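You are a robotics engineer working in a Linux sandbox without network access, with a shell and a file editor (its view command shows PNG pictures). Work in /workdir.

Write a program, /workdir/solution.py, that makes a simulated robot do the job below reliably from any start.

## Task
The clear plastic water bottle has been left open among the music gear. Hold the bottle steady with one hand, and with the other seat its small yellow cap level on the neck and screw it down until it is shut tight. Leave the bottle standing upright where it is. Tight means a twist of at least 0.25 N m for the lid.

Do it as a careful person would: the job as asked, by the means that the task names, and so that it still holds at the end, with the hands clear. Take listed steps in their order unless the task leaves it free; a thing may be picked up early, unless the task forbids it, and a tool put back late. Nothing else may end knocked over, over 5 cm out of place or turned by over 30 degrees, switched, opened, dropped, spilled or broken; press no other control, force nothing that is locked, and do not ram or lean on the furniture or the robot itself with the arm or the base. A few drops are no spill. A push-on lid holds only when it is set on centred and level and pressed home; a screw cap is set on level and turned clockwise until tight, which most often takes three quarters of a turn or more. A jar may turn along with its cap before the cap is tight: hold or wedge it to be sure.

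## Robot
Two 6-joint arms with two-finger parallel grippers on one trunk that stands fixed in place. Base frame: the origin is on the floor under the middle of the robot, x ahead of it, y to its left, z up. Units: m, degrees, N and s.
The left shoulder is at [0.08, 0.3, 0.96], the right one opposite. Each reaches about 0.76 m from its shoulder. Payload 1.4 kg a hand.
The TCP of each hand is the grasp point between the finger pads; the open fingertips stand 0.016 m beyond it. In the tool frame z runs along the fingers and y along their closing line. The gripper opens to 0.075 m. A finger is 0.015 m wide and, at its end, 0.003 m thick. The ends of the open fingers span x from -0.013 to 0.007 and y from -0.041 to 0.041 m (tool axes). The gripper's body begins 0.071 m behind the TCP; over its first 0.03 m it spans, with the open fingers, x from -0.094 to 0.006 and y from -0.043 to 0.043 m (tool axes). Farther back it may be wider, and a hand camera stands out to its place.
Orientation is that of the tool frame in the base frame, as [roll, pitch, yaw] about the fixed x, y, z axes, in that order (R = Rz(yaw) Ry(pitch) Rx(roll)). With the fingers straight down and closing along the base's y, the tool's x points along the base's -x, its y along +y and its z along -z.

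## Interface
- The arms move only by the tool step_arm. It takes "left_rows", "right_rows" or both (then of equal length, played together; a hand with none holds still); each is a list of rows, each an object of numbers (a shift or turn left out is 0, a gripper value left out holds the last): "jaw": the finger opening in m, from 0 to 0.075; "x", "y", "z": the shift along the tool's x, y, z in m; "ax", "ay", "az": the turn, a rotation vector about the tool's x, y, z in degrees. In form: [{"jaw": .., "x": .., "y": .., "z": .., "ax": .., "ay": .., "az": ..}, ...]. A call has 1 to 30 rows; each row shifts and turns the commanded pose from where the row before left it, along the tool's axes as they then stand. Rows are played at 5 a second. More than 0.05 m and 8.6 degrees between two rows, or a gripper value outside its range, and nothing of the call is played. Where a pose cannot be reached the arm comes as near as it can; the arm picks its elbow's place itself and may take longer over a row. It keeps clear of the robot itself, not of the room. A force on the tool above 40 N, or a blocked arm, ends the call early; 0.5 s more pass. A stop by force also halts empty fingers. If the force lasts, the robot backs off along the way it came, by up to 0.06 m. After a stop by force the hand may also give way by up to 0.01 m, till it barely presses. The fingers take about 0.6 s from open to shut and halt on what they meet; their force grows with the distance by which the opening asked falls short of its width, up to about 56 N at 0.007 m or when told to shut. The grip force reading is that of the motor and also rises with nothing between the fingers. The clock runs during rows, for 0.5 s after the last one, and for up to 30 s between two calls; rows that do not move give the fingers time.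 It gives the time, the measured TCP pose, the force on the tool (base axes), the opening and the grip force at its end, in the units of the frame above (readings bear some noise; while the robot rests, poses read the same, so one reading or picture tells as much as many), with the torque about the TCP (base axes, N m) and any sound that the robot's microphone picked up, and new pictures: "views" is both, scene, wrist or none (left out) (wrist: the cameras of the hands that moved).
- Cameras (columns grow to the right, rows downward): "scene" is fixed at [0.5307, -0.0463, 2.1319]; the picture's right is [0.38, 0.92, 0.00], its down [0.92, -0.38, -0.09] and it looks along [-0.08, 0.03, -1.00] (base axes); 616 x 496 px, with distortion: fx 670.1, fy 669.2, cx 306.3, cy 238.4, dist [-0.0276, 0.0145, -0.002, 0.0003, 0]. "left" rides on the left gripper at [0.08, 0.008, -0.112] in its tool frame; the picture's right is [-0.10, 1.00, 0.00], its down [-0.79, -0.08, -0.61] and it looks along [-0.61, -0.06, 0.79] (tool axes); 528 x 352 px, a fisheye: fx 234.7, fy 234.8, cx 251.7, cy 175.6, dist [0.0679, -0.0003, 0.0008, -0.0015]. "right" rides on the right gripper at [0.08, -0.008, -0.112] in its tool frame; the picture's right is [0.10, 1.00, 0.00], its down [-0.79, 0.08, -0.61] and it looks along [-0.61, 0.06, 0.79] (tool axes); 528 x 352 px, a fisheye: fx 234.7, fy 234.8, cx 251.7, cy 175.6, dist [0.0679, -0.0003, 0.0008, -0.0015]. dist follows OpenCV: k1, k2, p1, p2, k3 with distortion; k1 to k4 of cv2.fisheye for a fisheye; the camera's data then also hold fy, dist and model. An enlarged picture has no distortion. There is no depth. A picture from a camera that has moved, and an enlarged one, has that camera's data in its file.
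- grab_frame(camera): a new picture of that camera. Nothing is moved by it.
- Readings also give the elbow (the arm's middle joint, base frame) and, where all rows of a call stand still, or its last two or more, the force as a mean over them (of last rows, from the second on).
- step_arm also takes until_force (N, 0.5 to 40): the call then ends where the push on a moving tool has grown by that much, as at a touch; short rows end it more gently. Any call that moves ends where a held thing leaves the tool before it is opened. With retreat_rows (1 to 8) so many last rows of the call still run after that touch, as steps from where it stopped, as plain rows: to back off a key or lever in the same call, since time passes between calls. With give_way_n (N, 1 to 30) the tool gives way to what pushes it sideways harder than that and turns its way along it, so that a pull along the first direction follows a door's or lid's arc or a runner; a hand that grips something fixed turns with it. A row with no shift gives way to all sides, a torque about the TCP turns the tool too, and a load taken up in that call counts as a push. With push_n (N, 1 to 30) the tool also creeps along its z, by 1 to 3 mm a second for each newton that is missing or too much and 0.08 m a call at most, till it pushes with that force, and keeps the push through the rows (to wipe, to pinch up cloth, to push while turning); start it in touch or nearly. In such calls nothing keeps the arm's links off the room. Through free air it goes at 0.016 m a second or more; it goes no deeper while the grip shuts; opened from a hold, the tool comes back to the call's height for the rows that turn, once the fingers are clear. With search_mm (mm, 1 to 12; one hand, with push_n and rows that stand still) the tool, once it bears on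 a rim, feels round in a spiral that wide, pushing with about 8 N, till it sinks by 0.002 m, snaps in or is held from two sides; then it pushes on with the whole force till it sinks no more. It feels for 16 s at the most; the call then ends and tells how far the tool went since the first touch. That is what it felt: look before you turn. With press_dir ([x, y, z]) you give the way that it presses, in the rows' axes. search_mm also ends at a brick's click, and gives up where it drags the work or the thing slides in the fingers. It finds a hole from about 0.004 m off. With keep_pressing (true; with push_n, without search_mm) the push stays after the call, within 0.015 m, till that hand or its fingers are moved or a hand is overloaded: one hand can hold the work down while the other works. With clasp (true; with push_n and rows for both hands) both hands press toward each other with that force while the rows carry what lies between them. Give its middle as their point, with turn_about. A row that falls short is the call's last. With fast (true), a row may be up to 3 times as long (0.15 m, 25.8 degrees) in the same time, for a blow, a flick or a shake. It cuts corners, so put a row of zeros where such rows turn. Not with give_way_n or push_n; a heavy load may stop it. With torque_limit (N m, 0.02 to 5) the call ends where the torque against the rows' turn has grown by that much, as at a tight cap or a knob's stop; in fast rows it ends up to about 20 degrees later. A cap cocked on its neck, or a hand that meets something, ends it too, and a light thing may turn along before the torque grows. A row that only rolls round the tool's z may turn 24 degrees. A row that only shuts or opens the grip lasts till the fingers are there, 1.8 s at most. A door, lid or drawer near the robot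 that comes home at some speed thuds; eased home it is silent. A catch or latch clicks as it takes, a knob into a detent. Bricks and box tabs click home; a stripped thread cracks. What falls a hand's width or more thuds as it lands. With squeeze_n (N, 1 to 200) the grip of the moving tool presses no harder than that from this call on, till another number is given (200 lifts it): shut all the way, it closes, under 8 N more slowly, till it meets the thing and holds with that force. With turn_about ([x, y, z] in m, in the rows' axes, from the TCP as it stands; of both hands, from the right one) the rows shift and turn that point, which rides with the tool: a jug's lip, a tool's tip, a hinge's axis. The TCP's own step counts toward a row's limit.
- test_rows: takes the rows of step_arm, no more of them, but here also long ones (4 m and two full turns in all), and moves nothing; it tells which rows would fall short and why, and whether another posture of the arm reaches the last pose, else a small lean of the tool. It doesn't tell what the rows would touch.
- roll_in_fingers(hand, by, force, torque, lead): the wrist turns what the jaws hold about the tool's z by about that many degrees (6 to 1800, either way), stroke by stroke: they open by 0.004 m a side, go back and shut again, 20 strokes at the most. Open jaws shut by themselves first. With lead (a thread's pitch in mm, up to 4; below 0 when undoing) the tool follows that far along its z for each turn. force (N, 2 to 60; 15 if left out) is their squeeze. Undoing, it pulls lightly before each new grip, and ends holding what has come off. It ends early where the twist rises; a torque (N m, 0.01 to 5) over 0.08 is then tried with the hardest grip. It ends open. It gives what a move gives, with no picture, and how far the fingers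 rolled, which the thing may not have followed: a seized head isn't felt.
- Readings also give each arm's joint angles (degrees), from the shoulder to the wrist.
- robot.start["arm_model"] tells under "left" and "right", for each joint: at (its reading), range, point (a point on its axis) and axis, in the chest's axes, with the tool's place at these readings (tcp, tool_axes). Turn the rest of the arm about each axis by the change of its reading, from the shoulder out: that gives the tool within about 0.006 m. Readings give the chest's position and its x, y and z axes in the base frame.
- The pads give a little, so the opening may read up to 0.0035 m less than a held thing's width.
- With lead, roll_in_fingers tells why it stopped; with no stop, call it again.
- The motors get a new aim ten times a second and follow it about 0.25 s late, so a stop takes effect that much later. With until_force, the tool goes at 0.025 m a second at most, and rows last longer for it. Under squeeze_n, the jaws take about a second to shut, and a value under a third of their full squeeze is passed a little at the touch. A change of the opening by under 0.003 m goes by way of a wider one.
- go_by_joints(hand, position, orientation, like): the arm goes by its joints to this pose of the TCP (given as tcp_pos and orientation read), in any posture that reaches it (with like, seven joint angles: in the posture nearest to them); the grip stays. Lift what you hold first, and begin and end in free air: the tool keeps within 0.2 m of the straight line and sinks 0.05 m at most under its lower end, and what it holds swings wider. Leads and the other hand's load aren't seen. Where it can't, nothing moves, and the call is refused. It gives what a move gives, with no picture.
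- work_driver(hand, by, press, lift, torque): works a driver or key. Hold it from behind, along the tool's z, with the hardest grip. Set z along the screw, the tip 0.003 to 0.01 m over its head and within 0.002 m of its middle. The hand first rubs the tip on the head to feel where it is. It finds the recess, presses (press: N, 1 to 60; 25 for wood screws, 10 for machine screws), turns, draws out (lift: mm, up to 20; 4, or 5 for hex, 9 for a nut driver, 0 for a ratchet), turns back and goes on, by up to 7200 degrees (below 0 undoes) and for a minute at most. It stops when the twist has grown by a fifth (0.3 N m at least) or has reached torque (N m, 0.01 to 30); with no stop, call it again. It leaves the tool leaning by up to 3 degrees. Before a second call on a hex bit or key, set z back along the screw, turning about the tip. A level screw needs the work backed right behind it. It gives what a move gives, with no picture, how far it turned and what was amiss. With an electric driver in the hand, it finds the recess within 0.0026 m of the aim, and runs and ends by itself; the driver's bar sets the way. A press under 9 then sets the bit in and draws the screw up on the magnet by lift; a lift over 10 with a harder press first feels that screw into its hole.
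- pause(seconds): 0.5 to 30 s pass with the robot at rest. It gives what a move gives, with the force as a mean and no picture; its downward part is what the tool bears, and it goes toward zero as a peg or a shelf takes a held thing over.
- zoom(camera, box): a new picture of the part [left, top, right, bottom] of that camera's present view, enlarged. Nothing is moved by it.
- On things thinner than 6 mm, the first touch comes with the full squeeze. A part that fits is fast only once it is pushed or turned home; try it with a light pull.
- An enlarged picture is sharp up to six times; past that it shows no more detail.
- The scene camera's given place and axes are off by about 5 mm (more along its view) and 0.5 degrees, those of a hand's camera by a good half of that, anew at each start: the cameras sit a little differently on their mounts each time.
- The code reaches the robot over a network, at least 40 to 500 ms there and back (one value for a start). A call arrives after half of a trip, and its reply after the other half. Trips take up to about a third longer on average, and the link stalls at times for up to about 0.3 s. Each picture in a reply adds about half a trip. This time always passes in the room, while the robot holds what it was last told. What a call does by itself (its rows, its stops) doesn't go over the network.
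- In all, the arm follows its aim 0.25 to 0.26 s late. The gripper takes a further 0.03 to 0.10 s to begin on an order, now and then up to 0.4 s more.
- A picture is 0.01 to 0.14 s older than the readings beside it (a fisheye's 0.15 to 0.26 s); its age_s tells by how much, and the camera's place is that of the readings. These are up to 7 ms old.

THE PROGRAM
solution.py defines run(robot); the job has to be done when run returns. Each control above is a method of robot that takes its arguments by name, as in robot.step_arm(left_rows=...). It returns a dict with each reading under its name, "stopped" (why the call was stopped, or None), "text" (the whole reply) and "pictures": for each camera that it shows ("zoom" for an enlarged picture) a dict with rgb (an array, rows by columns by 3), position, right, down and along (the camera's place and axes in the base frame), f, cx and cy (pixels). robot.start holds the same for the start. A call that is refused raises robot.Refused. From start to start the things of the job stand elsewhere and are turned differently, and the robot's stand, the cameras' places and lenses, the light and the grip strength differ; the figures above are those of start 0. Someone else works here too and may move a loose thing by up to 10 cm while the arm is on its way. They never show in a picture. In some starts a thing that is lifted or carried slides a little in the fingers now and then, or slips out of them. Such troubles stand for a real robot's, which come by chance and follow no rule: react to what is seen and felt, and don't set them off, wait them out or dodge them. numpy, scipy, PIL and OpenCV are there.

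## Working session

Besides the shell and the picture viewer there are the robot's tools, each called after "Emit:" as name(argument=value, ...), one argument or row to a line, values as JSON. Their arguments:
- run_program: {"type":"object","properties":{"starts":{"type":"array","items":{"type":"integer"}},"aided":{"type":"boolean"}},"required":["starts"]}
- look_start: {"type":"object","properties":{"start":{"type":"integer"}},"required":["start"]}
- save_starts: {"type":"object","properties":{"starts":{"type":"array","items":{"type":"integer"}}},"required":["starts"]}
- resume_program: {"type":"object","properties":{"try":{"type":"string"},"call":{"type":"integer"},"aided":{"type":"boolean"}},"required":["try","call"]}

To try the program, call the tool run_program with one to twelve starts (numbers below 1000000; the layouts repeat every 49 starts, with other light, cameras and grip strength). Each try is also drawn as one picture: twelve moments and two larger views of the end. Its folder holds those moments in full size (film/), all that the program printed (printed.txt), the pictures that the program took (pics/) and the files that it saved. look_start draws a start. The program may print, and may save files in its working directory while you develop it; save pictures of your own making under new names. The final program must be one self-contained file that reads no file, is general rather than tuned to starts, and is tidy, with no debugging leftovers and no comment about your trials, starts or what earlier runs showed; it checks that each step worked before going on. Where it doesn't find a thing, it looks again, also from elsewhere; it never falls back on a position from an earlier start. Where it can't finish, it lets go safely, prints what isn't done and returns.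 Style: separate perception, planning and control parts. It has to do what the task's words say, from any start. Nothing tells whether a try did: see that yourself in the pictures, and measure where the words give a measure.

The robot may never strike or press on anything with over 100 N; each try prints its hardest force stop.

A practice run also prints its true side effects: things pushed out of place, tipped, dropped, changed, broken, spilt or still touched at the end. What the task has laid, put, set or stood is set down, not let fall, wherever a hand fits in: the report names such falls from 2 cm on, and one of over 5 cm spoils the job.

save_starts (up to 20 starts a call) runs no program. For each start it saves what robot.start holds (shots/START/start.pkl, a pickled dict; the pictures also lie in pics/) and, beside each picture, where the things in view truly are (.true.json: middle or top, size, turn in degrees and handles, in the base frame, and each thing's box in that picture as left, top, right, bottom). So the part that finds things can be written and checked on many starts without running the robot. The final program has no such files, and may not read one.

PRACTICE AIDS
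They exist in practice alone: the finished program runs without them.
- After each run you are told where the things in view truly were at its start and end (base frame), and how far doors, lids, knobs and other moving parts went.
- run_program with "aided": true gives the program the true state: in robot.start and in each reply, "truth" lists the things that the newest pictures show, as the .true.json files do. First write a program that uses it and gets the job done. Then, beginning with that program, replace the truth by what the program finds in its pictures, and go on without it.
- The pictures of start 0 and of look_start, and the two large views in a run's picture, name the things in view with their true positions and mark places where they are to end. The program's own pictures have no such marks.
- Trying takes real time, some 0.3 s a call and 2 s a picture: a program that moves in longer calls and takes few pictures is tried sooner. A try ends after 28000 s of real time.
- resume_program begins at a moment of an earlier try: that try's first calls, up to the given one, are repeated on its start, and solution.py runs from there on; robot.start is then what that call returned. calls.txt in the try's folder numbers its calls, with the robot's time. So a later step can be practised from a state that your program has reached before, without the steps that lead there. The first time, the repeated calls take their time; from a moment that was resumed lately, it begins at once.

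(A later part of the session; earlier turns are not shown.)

```bash
cd /workdir && ls && wc -l src/*.py && cat src/a_head.py && cat runs/031_start24/trace.txt | tail -60
```

```text
__pycache__
dev
pics
runs
shots
solution.py
src
start0
  112 src/a_head.py
  341 src/b_percep.py
   47 src/c_kin.py
  247 src/d_plan.py
  225 src/e_ctrl.py
  483 src/f_job.py
 1455 total
"""Screw the yellow cap onto the water bottle: one hand holds the bottle, the other caps it."""
from contextlib import suppress
from dataclasses import dataclass, replace
from functools import cached_property, partial
from itertools import product

import cv2
import numpy as np
from scipy import ndimage
from scipy.spatial.transform import Rotation

UP = np.array([0.0, 0.0, 1.0])
HANDS = ("left", "right")

# Sizes in m. Heights on the bottle count from its foot, those on the cap from its open rim.
TABLE_Z = 0.75
BOTTLE_RADIUS = 0.032
LABEL_RADIUS, LABEL_LOW, LABEL_HIGH = 0.0316, 0.0654, 0.114
RING_RADIUS, RING_LOW, RING_HIGH = 0.0155, 0.198, 0.2023
LIP_HEIGHT, ROUND_NECK, RIM_SEATED, RIM_TIGHT = 0.213, 0.211, 0.2066, 0.2035
CAP_RADIUS, CAP_HEIGHT = 0.016, 0.013
CAP_PROFILE = ((0.0156, 0.0), (0.0159, 0.0006), (0.0156, 0.0105), (0.0150, 0.0122), (0.0138, 0.0130))
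SEARCH_X, SEARCH_Y = (0.25, 0.85), (-0.35, 0.35)
# A finger's outline from its back round the tip to its pad: tool x, y beyond the pad's face, and z.
FINGER_CORNERS = np.array([[6.8, 17.6, -37.7], [6.2, 7.5, -12.3], [6.0, 2.65, 15.8], [4.9, 0.2, 15.6],
                           [-5.0, 0.0, 15.2], [-17.6, 0.0, 1.0], [-48.0, 2.1, -32.7]]) / 1000


# ---------------------------------------------------------------- geometry

def unit(v):
    return v / np.linalg.norm(v, axis=-1, keepdims=True)


def turn(rotvec):
    return Rotation.from_rotvec(rotvec).as_matrix()


def rotvec_of(matrix):
    return Rotation.from_matrix(matrix).as_rotvec()


def turn_between(a, b):
    """The shortest turn that takes direction a to direction b."""
    axis = np.cross(a, b)
    size = np.linalg.norm(axis)
    return np.eye(3) if size < 1e-9 else turn(axis / size * np.arctan2(size, a @ b))


def angle_between(a, b):
    return np.degrees(np.arctan2(np.linalg.norm(np.cross(a, b)), a @ b))


def heading(azimuth):
    return np.array([np.cos(np.radians(azimuth)), np.sin(np.radians(azimuth)), 0.0])


def azimuth_of(v):
    return np.degrees(np.arctan2(v[1], v[0]))


def tool_axes(azimuth, lean):
    """Tool axes with a level closing line and the fingers leaning from the plumb line toward the azimuth."""
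    ahead, s, c = heading(azimuth), np.sin(np.radians(lean)), np.cos(np.radians(lean))
    return np.column_stack([-c * ahead - s * UP, heading(azimuth + 90), s * ahead - c * UP])


@dataclass
class Pose:
    """A place and a set of axes."""
    p: np.ndarray
    R: np.ndarray

    def __matmul__(self, other):
        return Pose(self.point(other.p), self.R @ other.R)

    def point(self, local):
        return self.p + np.asarray(local) @ self.R.T

    def inverse(self):
        return Pose(-self.R.T @ self.p, self.R.T)

    def moved(self, shift):
        return Pose(self.p + shift, self.R)

    def spun(self, about, degrees):
        """This pose turned round the axis of another."""
        return about @ Pose(np.zeros(3), turn(np.radians(degrees) * UP)) @ about.inverse() @ self

    def toward(self, other, share):
        return Pose(self.p + share * (other.p - self.p), turn(share * rotvec_of(other.R @ self.R.T)) @ self.R)

    def gap_to(self, other):
        """Distance in m and angle in degrees."""
        return np.linalg.norm(other.p - self.p), np.degrees(np.linalg.norm(rotvec_of(other.R @ self.R.T)))

    @property
    def axis(self):
        return self.R[:, 2]


def line(start, end, stride, swing):
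    """Poses from one to the other, at most stride (m) and swing (degrees) apart, without the first."""
    distance, angle = start.gap_to(end)
    count = max(1, int(np.ceil(max(distance / stride, angle / swing))))
    return [start.toward(end, (i + 1) / count) for i in range(count)]


def upright(place, axis=UP):
    """The pose of a round thing with this foot and axis."""
    return Pose(np.array(place, float), turn_between(UP, axis))

  5 146.9 fit ring_outline 0.962 [597.2 -137.8 751.7] [-0.1 -0.4 -0.1] [-1.2 1.6]
  6 146.9 fit cap_side_outline 0.929 [592.4 -131.3 967.2] [-0.2 -0.2 -0.4] [-0.9 1.4]
  6 146.9 neck [-0.1 0.3 215.7] [0.4 -0.3] h [12.5 -1.5 8.6] | w[590 -136 856] y-29 t0 l[590 -135 971] y32 t1
  8 149.9 rest [0.0 0.1 0.1]
  9 149.9 fit ring_outline 0.962 [597.6 -137.3 751.9] [0.5 0.5 0.2] [-1.3 1.6]
 10 149.9 fit cap_side_outline 0.898 [593.0 -131.3 966.1] [0.2 0.2 0.2] [-1.3 1.6]
 10 149.9 neck [0.3 0.0 214.3] [0.0 0.0] h [12.2 -1.6 8.7] | w[590 -136 856] y-29 t0 l[590 -135 970] y32 t0
 11 169.6 REPLY right joints allow a turn about the tool's z of: [170.0, -60.0] / the right tool went since the first touch: [-0.0009, 0.0008, -0.0011]
 11 169.6 searched  r p[589.6 -129.7 968.8] e[-1.5 -0.5 -20.1]  F[-7 -2 10] T[0.28 0.34 0.09] g31.2 el61
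 12 169.6 fit ring_outline 0.802 [598.3 -137.4 748.2] [0.7 -0.1 -3.7] [-1.6 2.3]
 13 169.6 fit cap_side_outline 0.505 [592.9 -129.0 956.3] [-0.6 -0.1 2.0] [-8.3 -1.2]
 14 169.6 fit ring_outline 0.904 [595.5 -145.7 748.4] [-2.1 -8.4 -3.5] [-0.7 4.7]
 15 169.6 fit cap_side_outline 0.556 [594.7 -124.8 957.5] [1.1 4.1 3.3] [-9.0 -3.5]
 15 169.6 neck [1.7 3.5 210.2] [-8.3 -8.1] h [7.4 -1.8 10.9] | w[591 -134 857] y-29 t1 l[590 -133 963] y33 t1
 16 172.5 anchored [0.6 -0.3 4.0]
 17 173.7 rest [-0.1 0.1 -0.1]
 18 173.7 fit ring_outline 0.854 [597.1 -147.7 752.1] [-0.1 -5.5 4.0] [-1.0 5.2]
 19 173.7 fit cap_side_outline 0.552 [595.2 -124.0 961.6] [-0.0 0.9 0.1] [-9.5 -4.4]
 19 173.7 neck [2.0 4.4 210.8] [-8.5 -9.6] h [6.9 -1.5 11.6] | w[591 -134 857] y-29 t1 l[591 -133 963] y33 t1
 21 177.5 rest [0.0 0.0 0.1]
 22 177.5 fit ring_outline 0.903 [599.7 -136.0 752.6] [0.7 7.3 0.9] [-1.9 1.4]
 23 177.5 fit cap_side_outline 0.473 [594.6 -130.1 972.2] [-2.0 -5.1 -0.7] [-9.8 -4.8]
 24 177.5 fit ring_outline 0.893 [599.5 -135.6 752.7] [0.5 7.7 1.0] [-1.8 1.3]
 25 177.5 fit cap_side_outline 0.465 [594.6 -130.2 972.4] [-2.1 -5.2 -0.6] [-10.1 -5.8]
```

```bash
cd /workdir && cat src/c_kin.py src/e_ctrl.py
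```

```text
# ---------------------------------------------------------------- planning: the arm's model

BASES = {"left": np.array([0.06, 0.3, 0.96]), "right": np.array([0.06, -0.3, 0.96])}
SHOULDER_OUT, UPPER_ARM, FOREARM, WRIST_LINK = 0.02, 0.264, 0.2523, 0.0739
WRIST_TO_TCP = np.array([0.044, 0.0, 0.1663])
# The joints, in degrees: swing, shoulder, elbow bend, wrist pitch, wrist yaw, roll.
JOINT_LOW = np.array([-140.0, -85.0, 0.0, -70.0, -85.0, -115.0])
JOINT_HIGH = np.array([140.0, 115.0, 158.0, 99.0, 85.0, 115.0])


def arm_chain(hand, joints):
    """The places of the elbow and of the wrist's pitch joint, and the tool's pose."""
    swing, shoulder, elbow, pitch, yaw, roll = np.radians(joints)
    out = heading(joints[0])
    angles = np.cumsum([shoulder, elbow, pitch])
    links = np.array([UPPER_ARM, FOREARM, WRIST_LINK])[:, None] * (np.outer(np.sin(angles), out) + np.outer(np.cos(angles), UP))
    places = BASES[hand] + SHOULDER_OUT * out + np.cumsum(links, axis=0)
    R = turn(swing * UP) @ Rotation.from_euler("YXZ", [angles[2], yaw, roll]).as_matrix()
    return places[0], places[1], Pose(places[2] + R @ WRIST_TO_TCP, R)


def joints_for(hand, pose):
    """The joint angles for a tool pose, or None if it lies beyond the arm's length."""
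    wrist = pose.p - pose.R @ WRIST_TO_TCP - BASES[hand]
    swing = np.arctan2(wrist[1], wrist[0])
    c, s = np.cos(swing), np.sin(swing)
    R = np.array([[c, s, 0], [-s, c, 0], [0, 0, 1]]) @ pose.R
    slope = np.arctan2(R[0, 2], R[2, 2]) % (2 * np.pi)
    out = np.hypot(*wrist[:2]) - SHOULDER_OUT - WRIST_LINK * np.sin(slope)
    up = wrist[2] - WRIST_LINK * np.cos(slope)
    cosine = (out ** 2 + up ** 2 - UPPER_ARM ** 2 - FOREARM ** 2) / (2 * UPPER_ARM * FOREARM)
    if abs(cosine) > 1:
        return None
    elbow = np.arccos(cosine)
    shoulder = np.arctan2(out, up) - np.arctan2(FOREARM * np.sin(elbow), UPPER_ARM + FOREARM * cosine)
    return np.degrees([swing, shoulder, elbow, slope - shoulder - elbow, -np.arcsin(R[1, 2]), np.arctan2(R[1, 0], R[1, 1])])


def slack(hand, pose):
    """How far, in m, a tool pose lies inside what the arm can do; below 0 it lies outside."""
    joints = joints_for(hand, pose)
    if joints is None:
        return -0.05
    to_stretch = (UPPER_ARM + FOREARM) * (1 - np.cos(np.radians(joints[2]) / 2))
    to_stops = np.delete(np.append(joints - JOINT_LOW, JOINT_HIGH - joints), 2).min()
    return float(min(to_stretch - 0.003, 0.003 * to_stops))


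# ---------------------------------------------------------------- control: one arm

# How far, in degrees, each joint trails its command through friction, and how far it hangs from it by its load.
JOINT_PLAY = np.array([0.21, 0.83, 0.5, 0.45, 0.28, 0.26])
JOINT_SAG = np.array([0.0, 0.0, -0.2, 0.0, 0.0, 0.0])
# The most that the elbow may turn, in degrees, for each metre of a row's stride.
ELBOW_PACE = 250.0


class Trouble(Exception):
    """A step did not work."""


class Link:
    """The robot's controls, and its newest readings."""

    def __init__(self, robot):
        self.robot, self.start, self.readings = robot, robot.start, dict(robot.start)

    def call(self, control, **arguments):
        try:
            reply = getattr(self.robot, control)(**arguments)
        except self.robot.Refused as refusal:
            raise Trouble(f"{control} was refused: {refusal}") from refusal
        self.readings.update(reply)
        return reply


class Arm:
    """One arm: its readings, the pose and the opening that it was last told, its moves, and the way by which it came in."""

    def __init__(self, link, hand):
        self.link, self.hand = link, hand
        self.aim, self.jaw = self.pose, self.gap
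        self.way_in = []
        self.at_rest = True

    def reading(self, name):
        return np.array(self.link.readings[f"{self.hand}_{name}"], float)

    @property
    def pose(self):
        return Pose(self.reading("tcp_pos"), Rotation.from_euler("xyz", self.reading("orientation"), degrees=True).as_matrix())

    @property
    def gap(self):
        return float(self.reading("finger_gap"))

    def play(self, poses, jaw=None, **options):
        """Play one row for each pose."""
        for first in range(0, len(poses), 30):
            rows, last = [], self.aim
            for pose in poses[first:first + 30]:
                step = last.inverse() @ pose
                values = [*step.p, *np.degrees(rotvec_of(step.R))]
                rows.append(dict(zip(("x", "y", "z", "ax", "ay", "az"), map(float, values))))
                last = pose
            if jaw is not None:
                rows[0]["jaw"] = self.jaw = float(jaw)
            reply = self.link.call("step_arm", **{self.hand + "_rows": rows}, **options)
            self.aim, self.at_rest = last, False
            if reply["stopped"] or "out of reach" in reply["text"]:
                self.anchor()
            if reply["stopped"]:
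                raise Trouble(reply["stopped"])

    def rest(self):
        """Wait until the arm has stopped swinging."""
        for _ in range(6):
            if not self.at_rest:
                before = self.pose
                self.link.call("pause", seconds=0.5)
                self.at_rest = self.pose.gap_to(before)[0] < 0.0005
                say('rest', self.pose.p - before.p)  #D

    def anchor(self):
        """Rows are relative, so after one that was not played out, tell the arm the pose that it is in."""
        self.rest()
        self.aim, self.at_rest = self.pose, False
        with suppress(Trouble):
            self.link.call("go_by_joints", hand=self.hand, position=self.reading("tcp_pos").tolist(),
                           orientation=self.reading("orientation").tolist(), like=self.reading("joint angles").tolist())
        say('anchored', self.pose.p - self.aim.p)  #D

    def trace(self, path, jaw=None, press=0.0):
        """Lead the reading along a path: each joint is told to run ahead by the play that its friction gives it."""
        before, told = joints_for(self.hand, self.pose), joints_for(self.hand, self.aim)
        lead = np.zeros(6) if before is None or told is None else np.clip(told - before - JOINT_SAG, -JOINT_PLAY, JOINT_PLAY)
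        aims = [self.aim]
        for pose in path:
            joints = joints_for(self.hand, pose)
            if joints is not None and before is not None:
                lead = np.clip(lead + 3.0 * (joints - before), -JOINT_PLAY, JOINT_PLAY)
                pose = arm_chain(self.hand, joints + lead + JOINT_SAG)[2]
            aims += line(aims[-1], pose.moved(-press * UP), 0.045, 8.0)
            before = joints
        was = self.pose  #D
        self.play(aims[1:] + aims[-1:], jaw)
        leads(self, was, path, press)  #D

    def move(self, target, stride=0.03, jaw=None, press=0.0):
        """Go straight by this stride, or by a shorter one where the elbow is near its stretch and would have to race."""
        path = [self.pose, *line(self.pose, target, stride / 4, 2.0)]
        bends = [0.0 if joints is None else joints[2] for joints in (joints_for(self.hand, pose) for pose in path)]
        efforts = [max(distance / stride, angle / 7.0, abs(bend) / (ELBOW_PACE * stride))
                   for (distance, angle), bend in zip(map(Pose.gap_to, path, path[1:]), np.diff(bends))]
        run = np.append(0.0, np.cumsum(efforts))
        shares = np.interp(np.linspace(0.0, run[-1], int(run[-1]) + 2)[1:], run, np.linspace(0.0, 1.0, len(run)))
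        self.trace([path[0].toward(target, share) for share in shares], jaw, press)

    def enter(self, target, stride=0.03, jaw=None):
        """Move, and note where from."""
        self.way_in.append(self.pose)
        self.move(target, stride, jaw)

    def leave(self):
        """Go back by the noted poses."""
        while self.way_in:
            self.move(self.way_in[-1], 0.012 if self.pose.gap_to(self.way_in[-1])[0] < 0.07 else 0.025)
            self.way_in.pop()

    def grip(self, squeeze, press=0.0):
        """Shut the fingers, with the command brought back to the reading so that a nudge does not set the joints sliding."""
        self.play(line(self.aim, self.pose.moved(-press * UP), 0.005, 2.0))
        self.play([self.aim], 0.0, squeeze_n=squeeze)

    def release(self, opening):
        """If the fingers are shut, stop pushing and open them well clear of what they hold."""
        if self.jaw == 0.0:
            self.move(self.pose)
            self.play([self.aim], min(max(opening, self.gap + 0.012), WIDE_OPENING))

    def settle(self, target, across, height):
        """Creep until the reading lies on the target, within these distances and a degree."""
        wanted = joints_for(self.hand, target)
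        for _ in range(8):
            miss = target.p - self.pose.p
            now, told = joints_for(self.hand, self.pose), joints_for(self.hand, self.aim)
            there = np.hypot(*miss[:2]) < across and abs(miss[2]) < height and self.pose.gap_to(target)[1] < 1.0
            if there or wanted is None or now is None or told is None:
                return
            error = wanted - now
            way = np.sign(error)
            play = np.maximum(0.7 * JOINT_PLAY - way * (told - now), 0) * (np.abs(error) > 0.25 * JOINT_PLAY)
            lead = np.clip(told - now + way * play, -1.5 * JOINT_PLAY, 1.5 * JOINT_PLAY)
            aim = arm_chain(self.hand, now + lead + 0.7 * error)[2]
            self.play(line(self.aim, aim, 0.01, 5.0) + [aim])


# ---------------------------------------------------------------- control: the cameras

class Camera:
    """The fixed camera, or the one that rides on an arm."""

    def __init__(self, link, name, arm=None):
        self.link, self.name, self.arm = link, name, arm
        self.first_view = View(link.start["pictures"][name])
        self.first_pose = arm.pose if arm else None
        self.mount_error, self.mount_support = np.zeros(3), 0.0

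    def offset(self):
        return -self.arm.pose.R @ self.mount_error if self.arm else 0.0

    def hold_still(self):
        """A picture is older than the readings that give the camera's place, so it may not be taken on the move."""
        if self.arm:
            self.arm.rest()

    def wide(self, shift=0.0):
        self.hold_still()
        return View(self.link.call("grab_frame", camera=self.name)["pictures"][self.name], self.offset() + shift)

    def close_up(self, point, radius):
        """An enlarged picture of a ball round the point, or None if that is out of view."""
        self.hold_still()
        view = self.first_view
        if self.arm:
            point = self.first_pose.point(self.arm.pose.inverse().point(point) + self.mount_error)
        pixel = view.project(point)
        if (point - view.eye) @ view.axes[2] < 0.03 or not view.shows(pixel, 0):
            return None
        half = np.clip(radius * view.scale(point), view.size[0] / 12, view.size[1] / 2 - 1)
        pixel = np.clip(pixel, half, view.size - 1 - half)
        box = [int(round(value)) for value in (*(pixel - half), *(pixel + half))]
        return View(self.link.call("zoom", camera=self.name, box=box)["pictures"]["zoom"], self.offset())

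    def calibrate(self):
        """Learn from the fingers how far the camera sits off its stated place."""
        self.hold_still()
        tool = self.arm.pose
        fit = fit_outline(self.close_up(tool.p, 0.055), partial(finger_outline, gap=self.arm.gap), tool, 0.0, 0.012, 0.01, 0.3)
        if fit.support > self.mount_support:
            self.mount_error, self.mount_support = self.mount_error + tool.inverse().point(fit.pose.p), fit.support

    def measure(self, outline, prior, height, radius, reach, tilt, least=FAIR_SUPPORT):
        """The pose of a thing near the hand, or None."""
        view = self.close_up(prior.point(height * UP), radius + reach)
        return None if view is None else found(view, outline, prior, height, reach, tilt, least)

    def sight(self, mark, prior, reach=0.012):
        """From afar: the fit of the cap or the bottle if it stands at about this pose, else None."""
        if mark is not CAP and self.arm:
            mark, reach = LABEL, reach + 0.015
        middle = prior.point(mark.height * UP)
        view = self.close_up(middle, max(0.05, mark.width / 2 + reach))
        if view is None:
            return None
        depth, errors = (0.12 * np.linalg.norm(middle - view.eye), (0.05, 0.025)) if self.arm else (0.04, (0.009, 0.03))
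        fit = fit_outline(view, mark.outline, prior, mark.height, reach, depth, 4.0)
        fit.foot = at_height(view, fit.pose.point(mark.height * UP), TABLE_Z + mark.height, *errors) - mark.height * UP
        say('sight', self.name, mark.outline.__name__, fit.support, prior.p, fit.pose.p, fit.foot)  #D
        return fit if fit.support >= FAIR_SUPPORT else None

    def search(self, mark, not_at=None):
        """From afar: the best fit of the cap or the bottle anywhere on the desk but in line with a given point."""
        view = None if self.arm else self.close_up(np.array([np.mean(SEARCH_X), 0.0, TABLE_Z + 0.15]), 0.25)
        view, fits = view or self.wide(), []
        for spot in yellow_spots(view, mark, 5):
            if not_at is None or np.linalg.norm(np.cross(unit(spot - view.eye), not_at - view.eye)) > 0.012:
                fits += filter(None, [self.sight(mark, upright(spot - mark.height * UP))])
                if fits and fits[-1].support > SURE_SUPPORT:
                    break
        return max(fits, key=lambda fit: fit.support, default=None)
```

```bash
cd /workdir && cat src/f_job.py
```

```text
# ---------------------------------------------------------------- the job

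PINCH_SQUEEZE, TWIST_SQUEEZE, HOLD_SQUEEZE = 25, 35, 30
CAP_GAPS, BOTTLE_GAPS = (0.027, 0.034), (0.054, 0.066)
# The twist is read with the wrist's friction in it, about 0.12 N m.
FIRM_TWIST, HARD_TWIST = 0.45, 0.65
CLOCKWISE, TURN_STEP, THREAD_TURN, LONGEST_TURN = -1, 8.0, 330.0, 600.0
# The neck's distance from the camera is the least sure measure, so each new seating takes it for a little more or less.
DEPTH_TRIALS = (0.0, 0.0015, -0.0015, 0.003, -0.003, 0.0)
ATTEMPTS = 8


def grips(arm, gaps):
    return arm.jaw == 0.0 and gaps[0] < arm.gap < gaps[1]


def offset_of(seat):
    """How far off the bottle's axis (m) and how aslant (degrees) a cap with this pose in the bottle's frame is."""
    return np.hypot(*seat.p[:2]), angle_between(seat.axis, UP)


def centred(bottle, cap):
    """The bottle's pose, moved under the cap if that is round the neck: the cap shows better than the ring."""
    x, y, rim = bottle.inverse().point(cap.p)
    return bottle.moved(bottle.R @ [x, y, 0.0]) if rim < ROUND_NECK and np.hypot(x, y) < 0.01 else bottle


class Job:
    """The steps of the job. Each hand works in the frame of its own readings, on what its own camera shows."""

    def __init__(self, robot):
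        link = Link(robot)
        self.arms = {hand: Arm(link, hand) for hand in HANDS}
        self.cameras = {hand: Camera(link, hand, self.arms[hand]) for hand in HANDS}
        self.scene = Camera(link, "scene")
        self.foot = self.cap_place = None     # where the bottle and the cap stand on the desk
        self.errors = {}                      # how the readings of each hand shift and tilt the cap there
        self.watch = {}                       # how cameras at rest saw the bottle
        self.pinch = self.grasp = None        # how the cap was taken, and its pose in that hand while it is held
        self.origin = None                    # the cap's pose on the desk, as that hand saw it
        self.neck = self.hold_azimuth = None  # the bottle's pose as that hand sees it, and whence the other holds it
        self.seat = None                      # the cap's pose in the bottle's frame
        self.stroke = self.turned = 0.0       # the angle of a stroke, and how far the cap has been turned in all
        self.ready = self.cap_on = self.tight = False

    @property
    def desk(self):
        return Desk(self.cap_place, self.foot, self.errors)

    @property
    def capper(self):
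        return self.arms[self.pinch.hand]

    @property
    def holder(self):
        return self.arms[other(self.pinch.hand)]

    def work(self):
        if not self.ready:
            self.get_ready()
        self.fetch_cap()
        self.capper.move(waiting_pose(self.pinch.hand, self.foot, self.pinch.lean))
        self.hold_bottle()
        self.cap_bottle()

    # ------------------------------------------------------------ looking round

    def get_ready(self):
        for hand, arm in self.arms.items():
            arm.move(arm.pose.moved(max(TABLE_Z + 0.23 - arm.pose.p[2], 0.0) * UP), 0.04)
            for azimuth in (0, -30, 30):
                arm.move(Pose(np.array([0.38, side_of(hand) * 0.27, 1.1]), tool_axes(azimuth, 62)), 0.04, LOOSE_OPENING)
                self.cameras[hand].calibrate()
                if self.cameras[hand].mount_support > 0.85:
                    break
            say('calibrated', hand, self.cameras[hand].mount_support, self.cameras[hand].mount_error)  #D
            arm.move(lookout_pose(hand, 0), 0.04)
        self.ready = True

    def survey(self, mark, hands, not_at=None):
        """The foot of the cap or the bottle, found by the fixed camera or else by these hands from post after post."""
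        fit = self.scene.search(mark, not_at)
        if fit is not None and fit.support < SURE_SUPPORT:
            if not any(self.cameras[hand].sight(mark, upright(fit.foot), 0.03) for hand in hands):
                fit = None
        for post, hand in product(range(len(LOOKOUTS)), hands):
            if fit is None:
                self.arms[hand].enter(lookout_pose(hand, post), 0.04)
                fit = self.cameras[hand].search(mark, not_at)
                if fit is not None:
                    fit.foot -= self.error_of(self.cameras[hand], RING if mark is CAP else CAP)
                self.arms[hand].leave()
        say('survey', 'cap' if mark is CAP else 'bottle', fit and fit.foot, true=True)  #D
        return None if fit is None else fit.foot

    def error_of(self, camera, mark):
        """How far a hand's camera places a thing from where the fixed camera does; nothing if they do not both see it."""
        sure = self.scene.search(mark)
        seen = sure and camera.sight(mark, upright(sure.foot), 0.035)
        return seen.foot - sure.foot if seen else 0.0

    def find_bottle(self, hands, cap):
        """Find the bottle, and do not take the cap at the given point for its ring."""
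        foot = self.survey(CAPPED_RING, hands) if self.cap_on else self.survey(RING, hands, cap)
        if foot is None:
            raise Trouble("the bottle is not to be seen")
        self.foot = foot

    def watch_bottle(self, idle_hand):
        """Note how the cameras that are to stay put see the bottle."""
        fits = {camera: camera.sight(RING, upright(self.foot), 0.025) for camera in (self.scene, self.cameras[idle_hand])}
        self.watch = {camera: fit for camera, fit in fits.items() if fit is not None}

    def check_bottle(self):
        """The bottle may be hidden by the hand, but it may not show anywhere else than before."""
        for camera, before in self.watch.items():
            now = camera.sight(RING, before.pose)
            if now is not None and np.linalg.norm(now.foot - before.foot) < 0.015:
                return
        for camera, before in self.watch.items():
            now = camera.search(RING, self.cap_place + CAP.height * UP)
            if now is not None and np.linalg.norm(now.foot - before.foot) > 0.015:
                raise Trouble("the bottle has been moved")

    def bottle_stands(self):
        return any(camera.sight(RING, upright(self.foot), 0.025) for camera in (self.scene, *self.cameras.values()))

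    # ------------------------------------------------------------ the cap on the desk

    def fetch_cap(self):
        """Take the cap with a hand that can put it on; first shift it if it lies where that hand cannot get at it."""
        for _ in range(3):
            on_bottle = None if self.neck is None else self.foot + LIP_HEIGHT * UP
            place = self.survey(CAP, () if self.cap_on else HANDS, on_bottle)
            self.cap_on = place is None and on_bottle is not None
            if self.cap_on:
                return
            if place is None:
                raise Trouble("the cap is not to be seen")
            self.cap_place, self.turned = place, 0.0
            self.find_bottle(HANDS, place + CAP.height * UP)
            worth, pinch = self.desk.plan_pick(place)
            say('plan', worth, pinch)  #D
            if worth < ENOUGH and self.shift_cap(max(worth + 0.002, SCANT)):
                continue
            if worth < SCANT:
                break
            self.take_cap(pinch)
            self.capper.leave()
            return
        self.errors.clear()
        raise Trouble("no hand can get at the cap")

    def shift_cap(self, least):
        """Shift the cap to a better spot if there is one, and a pinch of at least this worth; tell whether there was."""
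        worth, pinch = self.desk.plan_shift()
        is_clear = self.bare_desk_test()
        spot = self.desk.plan_spot(pinch, is_clear) if worth >= least else None
        say('shift', worth, pinch, spot)  #D
        if spot is None:
            return False
        self.take_cap(pinch)
        better = self.desk.plan_spot(self.pinch, is_clear)
        self.put_cap_down(spot if better is None else better)
        self.capper.move(lookout_pose(pinch.hand, 0), 0.04)
        return True

    def bare_desk_test(self):
        """A test whether any camera shows bare desk along a way; each picture is aligned by the cap in it."""
        tests = []
        for camera in (self.scene, *self.cameras.values()):
            fit = self.grasp is None and camera.sight(CAP, upright(self.cap_place), 0.035)
            tests.append(bare_desk(camera.wide(self.cap_place - fit.pose.p if fit else 0.0), self.cap_place, self.foot))
        return lambda way: any(test(way) for test in tests)

    def take_cap(self, pinch):
        """Come down on the cap look by look. The last looks, from the side and in the hand's shadow, only refine its place."""
        arm, camera = self.arms[pinch.hand], self.cameras[pinch.hand]
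        planned = min(self.desk.margin(pinch, self.cap_place), ENOUGH)
        high, low = self.desk.plan_approach(pinch, self.cap_place)
        self.watch_bottle(other(pinch.hand))
        arm.move(high, 0.04, PINCH_OPENING)
        self.check_bottle()
        arm.enter(low, 0.025)
        rep(arm, 'low')  #D
        self.check_bottle()
        cap = upright(self.cap_place + 0.008 * UP)
        for reach, tilt, swing, lift in ((0.035, 7.0, 12, LOOK_LIFT), (0.008, 4.0, 6, 0.018)):
            cap = camera.measure(cap_outline, cap, CAP.height, 0.022, reach, tilt, CAP_SUPPORT)
            if cap is None:
                raise Trouble("the cap is no longer where it was seen")
            pinch = self.adapt(pinch, cap, swing, planned - 0.006)
            arm.enter(pinch.pose(cap).moved(lift * UP), 0.007)
        for swing, lift in ((2, 0.004), (0, 0.0)):
            seen = camera.measure(cap_side_outline, cap, CAP.height, 0.022, 0.007, 2.0)
            cap = cap if seen is None else Pose(seen.p, cap.R)
            pinch = self.adapt(pinch, cap, swing, planned - 0.015)
            if lift:
                arm.enter(pinch.pose(cap).moved(lift * UP), 0.005)
        self.pinch, self.origin = pinch, cap
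        self.close_on(cap, pinch.pose(cap), PINCH_SQUEEZE)

    def adapt(self, pinch, cap, swing, least):
        """Note how the hand sees the cap, and swing the pinch by up to so many degrees to keep the least margin given."""
        self.errors[pinch.hand] = cap.moved(-self.cap_place)
        pinches = [replace(pinch, azimuth=pinch.azimuth + more) for more in range(-swing, swing + 1, 2)]
        _, pinch = self.desk.best_pinch(pinches, self.cap_place)
        say('replan', self.desk.margin(pinch, self.cap_place), pinch, 'slack', slack(pinch.hand, pinch.pose(cap)))  #D
        if self.desk.margin(pinch, self.cap_place) < least:
            raise Trouble(f"the cap lies too far for this pinch of the {pinch.hand} hand")
        return pinch

    def close_on(self, cap, tool, squeeze):
        """Go the last bit to this tool pose and pinch the cap."""
        arm = self.capper
        arm.move(tool, 0.0025)
        arm.settle(tool, 0.0015, 0.0012)
        rep(arm, 'at cap', tool)  #D
        if arm.pose.gap_to(tool)[0] > 0.004:
            raise Trouble("the hand does not get to the cap")
        arm.grip(squeeze, 0.003)
        rep(arm, 'pinched')  #D
        if not grips(arm, CAP_GAPS):
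            raise Trouble("the fingers missed the cap")
        self.grasp = arm.pose.inverse() @ cap

    def put_cap_down(self, spot):
        """Carry the cap low over the desk to a spot and set it down there."""
        arm = self.capper
        target = placing(arm.pose, self.grasp, self.origin.moved(spot - self.cap_place))
        arm.move(arm.pose.moved((target.p[2] + SLIDE_LIFT - arm.pose.p[2]) * UP), 0.005)
        arm.move(target.moved(SLIDE_LIFT * UP), 0.012)
        arm.way_in = [*self.desk.plan_approach(self.pinch, spot), target.moved(0.03 * UP)]
        arm.move(target, 0.003, press=0.006)
        rep(arm, 'set down', target)  #D
        arm.release(PINCH_OPENING)
        self.grasp, self.cap_place = None, spot
        arm.leave()

    # ------------------------------------------------------------ the bottle

    def hold_bottle(self):
        for _ in range(3):
            try:
                return self.take_bottle()
            except Trouble as trouble:
                print(f"Looking for the bottle again: {trouble}.")
                self.release_bottle()
                self.find_bottle([self.holder.hand], self.grasp and self.capper.pose.point(self.grasp.p))
                if capping_margin(self.pinch.hand, self.pinch.lean, self.foot) < ENOUGH:
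                    break
                self.capper.move(waiting_pose(self.pinch.hand, self.foot, self.pinch.lean))
        raise Trouble("the bottle could not be taken hold of")

    def take_bottle(self):
        arm, camera = self.holder, self.cameras[self.holder.hand]
        _, azimuth = plan_hold(arm.hand, self.foot)
        bottle = upright(self.foot)
        arm.move(within_reach(arm.hand, hold_pose(bottle, azimuth, 0.075, 0.17)), 0.04, WIDE_OPENING)
        bottle = camera.measure(ring_outline, bottle.moved(0.01 * UP), RING.height, 0.02, 0.045, 6.0)
        for back, stride, reach, tilt in ((HOLD_RUN_UP, 0.025, 0.022, 6.0), (0.045, 0.008, 0.007, 3.0)):
            if bottle is not None:
                arm.enter(hold_pose(bottle, azimuth, back), stride)
                rep(arm, 'run-up', hold_pose(bottle, azimuth, back))  #D
                bottle = camera.measure(bottle_outline, bottle, 0.125, 0.085, reach, tilt)
        if bottle is None:
            raise Trouble("the bottle is no longer where it was seen")
        arm.way_in[-1] = hold_pose(bottle, azimuth, HOLD_RUN_UP)
        for back, across in ((0.035, 0.002), (0.0, 0.0015)):
            arm.move(hold_pose(bottle, azimuth, back), 0.008)
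            arm.settle(hold_pose(bottle, azimuth, back), across, 0.004)
        rep(arm, 'at bottle', hold_pose(bottle, azimuth))  #D
        arm.grip(HOLD_SQUEEZE)
        rep(arm, 'holding')  #D
        if not grips(arm, BOTTLE_GAPS):
            raise Trouble("the fingers missed the bottle")
        self.hold_azimuth = azimuth

    def release_bottle(self):
        self.holder.release(WIDE_OPENING)
        self.holder.leave()
        self.holder.move(lookout_pose(self.holder.hand, 0), 0.04)

    # ------------------------------------------------------------ the cap on the bottle

    def cap_bottle(self):
        self.come_over_neck()
        if self.cap_on:
            self.pinch_again(CLOCKWISE)
        for farther in DEPTH_TRIALS:
            if not self.cap_on:
                self.line_cap_up(farther)
                self.lower_cap(farther)
            if self.is_seated() and self.screw_cap():
                return
            self.lift_cap_off()
        raise Trouble("the cap does not take the thread")

    def look_at_neck(self, reach=0.006, farther=0.0):
        """Measure anew the bottle's pose and the cap's, in the hand or on the neck."""
        self.capper.rest()
        camera, tool = self.cameras[self.pinch.hand], self.capper.pose
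        for widen in (1.0, 2.0):
            neck = camera.measure(ring_outline, self.neck, RING.height, 0.022, widen * reach, 3.0 * widen)
            if neck is None:
                continue
            cap, roll = (neck @ self.seat, 3.0) if self.grasp is None else (between_pads(tool @ self.grasp, tool), 0.1)
            cap = camera.measure(cap_side_outline, cap, CAP.height, 0.02, 0.005 * widen, (roll * widen, 5.0 * widen), CAP_SUPPORT)
            if cap is not None:
                seat = neck.inverse() @ cap  #D
                say('neck', seat.p, np.radians(seat.axis[:2] * 3.283), 'h', tool.inverse().point(cap.p), true=True)  #D
                self.neck = centred(neck.moved(farther * heading(azimuth_of(tool.axis))), cap)
                self.seat, self.grasp = self.neck.inverse() @ cap, self.grasp and tool.inverse() @ cap
                return
        if neck is not None and self.grasp is None:
            self.cap_on = False
        raise Trouble(f"the {'cap' if neck else 'neck'} is not where it should be")

    def over_neck(self, height):
        """The tool's pose that has the held cap on the bottle's axis, with its rim at this height."""
        return placing(self.capper.pose, self.grasp, self.neck @ upright(height * UP))

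    def stroke_start(self, tools, least=0.0):
        """Choose the next stroke from these tool poses round the neck; return the pose with which it begins."""
        self.stroke, start = plan_stroke(self.pinch.hand, tools, self.neck, self.hold_azimuth)
        if self.stroke < least:
            raise Trouble("the neck is out of reach")
        say('stroke', self.stroke, 'az %.0f lean %.0f slack %.0f' % (azimuth_of(start.axis), angle_between(start.axis, -self.neck.axis), 1e3 * slack(self.pinch.hand, start)))  #D
        return start

    def come_over_neck(self):
        arm = self.capper
        ring = self.foot + self.origin.p - self.cap_place + RING.height * UP
        self.neck = upright(ring - RING.height * self.origin.axis, self.origin.axis)
        self.seat = upright(RIM_SEATED * UP)
        start = self.stroke_start([replace(self.pinch, bank=0.0).pose(self.neck, LIP_HEIGHT)])
        for lift in (0.055, 0.035):
            arm.enter(within_reach(arm.hand, start.moved(lift * UP - 0.01 * heading(azimuth_of(start.axis)))), 0.02)
        self.look_at_neck(0.022)

    def line_cap_up(self, farther):
        """Bring the held cap level and centred just over the neck."""
        arm = self.capper
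        target = self.stroke_start([self.over_neck(LIP_HEIGHT + 0.005)]).moved(0.009 * self.neck.axis)
        for tries in range(5):
            arm.move(target, 0.004)
            arm.settle(target, 0.001 if tries else 0.003, 0.0025)
            rep(arm, 'line up', target)  #D
            self.look_at_neck(farther=farther)
            off, slant = offset_of(self.seat)
            if tries and off < 0.0012 and slant < 2.0:
                return
            target = self.over_neck(LIP_HEIGHT + 0.0045)

    def lower_cap(self, farther):
        """Lower the cap onto the thread and press by degrees; give up if it tips or stays on the lip."""
        snap(self)  #D
        self.cap_on = True
        for height, press in ((LIP_HEIGHT - 0.003, 0.0), (RIM_SEATED, 0.003), (RIM_SEATED, 0.008), (RIM_SEATED, 0.012)):
            self.capper.move(self.over_neck(height), 0.0015, press=press)
            rep(self.capper, 'seated')  #D
            self.look_at_neck(farther=farther)
            off, slant = offset_of(self.seat)
            if self.is_seated() or slant > 5.0 or off > 0.0035 or (press and self.seat.p[2] > ROUND_NECK):
                return

    def is_seated(self, height=RIM_SEATED):
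        off, slant = offset_of(self.seat)
        return self.seat.p[2] < height + 0.0013 and off < 0.004 and slant < 6.0

    def twist(self, sense):
        """Turn the cap through one stroke; tell whether it came to resist."""
        arm, start, twists = self.capper, self.capper.pose, []
        angles = np.linspace(0.0, self.stroke, int(np.ceil(self.stroke / TURN_STEP)) + 1)
        for before, angle in zip(angles, angles[1:]):
            path = [start.spun(self.neck, sense * part) for part in np.linspace(before, angle, 3)[1:]]
            arm.trace(path, press=0.005 if sense == CLOCKWISE else 0.0)
            self.turned -= sense * (angle - before)
            twists.append(arm.reading("torque") @ self.neck.axis)
            turned(self, angle)  #D
            if twists[-1] > HARD_TWIST or sum(twist > FIRM_TWIST for twist in twists) >= 3:
                return True
        return False

    def open_pinch(self):
        """Let go of the cap on the neck, and look how it sits."""
        self.neck = self.neck.moved((self.capper.pose @ self.grasp).p - (self.neck @ self.seat).p)
        self.capper.release(LOOSE_OPENING)
        self.grasp = None
        self.look_at_neck()

    def pinch_again(self, sense):
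        """Swing the open hand round the cap on the neck, and pinch it for a stroke in this sense."""
        arm = self.capper
        start = self.stroke_start([Pinch(arm.hand, 0.0, lean).pose(self.neck, self.seat.p[2]) for lean in TURN_LEANS], 10.0)
        start = self.neck.inverse() @ start.spun(self.neck, 0.0 if sense == CLOCKWISE else -self.stroke)
        arm.move(self.neck @ start.moved(0.003 * UP), 0.004, LOOSE_OPENING)
        self.look_at_neck(0.008)
        self.close_on(self.neck @ self.seat, self.neck @ start, TWIST_SQUEEZE)

    def screw_cap(self):
        """Turn stroke by stroke until the cap resists; tell whether it then sits level and all the way down."""
        while True:
            resists = self.twist(CLOCKWISE)
            self.open_pinch()
            self.tight = resists and self.is_seated(RIM_TIGHT)
            if self.tight:
                return True
            if resists or self.turned > LONGEST_TURN:
                self.pinch_again(-CLOCKWISE)
                return False
            self.pinch_again(CLOCKWISE)

    def lift_cap_off(self):
        """Turn the cap back as far as it may have been screwed on, and lift it off the neck."""
        self.turned = min(self.turned, THREAD_TURN)
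        while self.turned > 0:
            self.twist(-CLOCKWISE)
            self.open_pinch()
            self.pinch_again(-CLOCKWISE if self.turned > 0 else CLOCKWISE)
        self.turned = 0.0
        self.capper.move(self.capper.pose.moved((LIP_HEIGHT + 0.01 - self.seat.p[2]) * self.neck.axis), 0.003)
        self.look_at_neck()
        if self.seat.p[2] < LIP_HEIGHT:
            raise Trouble("the cap does not come off the neck")
        self.cap_on = False

    # ------------------------------------------------------------ ending

    def put_cap_back(self):
        """Set the held cap down where it came from, or on bare desk nearby if the bottle is now too close to that."""
        spot = self.desk.plan_return(self.pinch, self.bare_desk_test())
        for pose in self.desk.plan_approach(self.pinch, spot):
            self.capper.move(pose, 0.025)
        self.put_cap_down(spot)

    def withdraw(self):
        """Leave the cap on the neck or on the desk and the bottle standing, and take the hands away."""
        if self.pinch is not None:
            arm = self.capper
            if self.grasp is not None and grips(arm, CAP_GAPS) and not self.cap_on:
                arm.leave()
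                arm.move(lookout_pose(arm.hand, 0))
                self.release_bottle()
                self.put_cap_back()
            self.grasp = None
            arm.release(PINCH_OPENING)
            if arm.way_in:
                arm.move(arm.pose.moved(np.clip(arm.way_in[-1].p[2] - arm.pose.p[2], 0.0, 0.025) * UP), 0.008)
            arm.leave()
            arm.move(lookout_pose(arm.hand, 0), 0.04)
            self.release_bottle()
        for hand, arm in self.arms.items():
            arm.leave()
            if self.ready:
                arm.move(lookout_pose(hand, 0), 0.04)


def attempt(step):
    """Tell whether a step worked, and say why if it did not."""
    try:
        step()
    except Trouble as trouble:
        print(f"Setback: {trouble}.")
        if STOP_AT_TROUBLE: raise  #D
        return False
    return True


def run(robot):
    job = Job(robot)
    for _ in range(ATTEMPTS):
        attempt(job.work)
        hands_clear = any(attempt(job.withdraw) for _ in range(3))
        if job.tight or not hands_clear:
            break
    print("The cap is screwed on tight." if job.tight else "Not done: the cap is not screwed on tight.")
    if not hands_clear:
        print("Not done: the hands could not be taken clear.")
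    elif job.foot is not None:
        print("The bottle stands free." if job.bottle_stands() else "Not done: the bottle is not seen standing in its place.")
```

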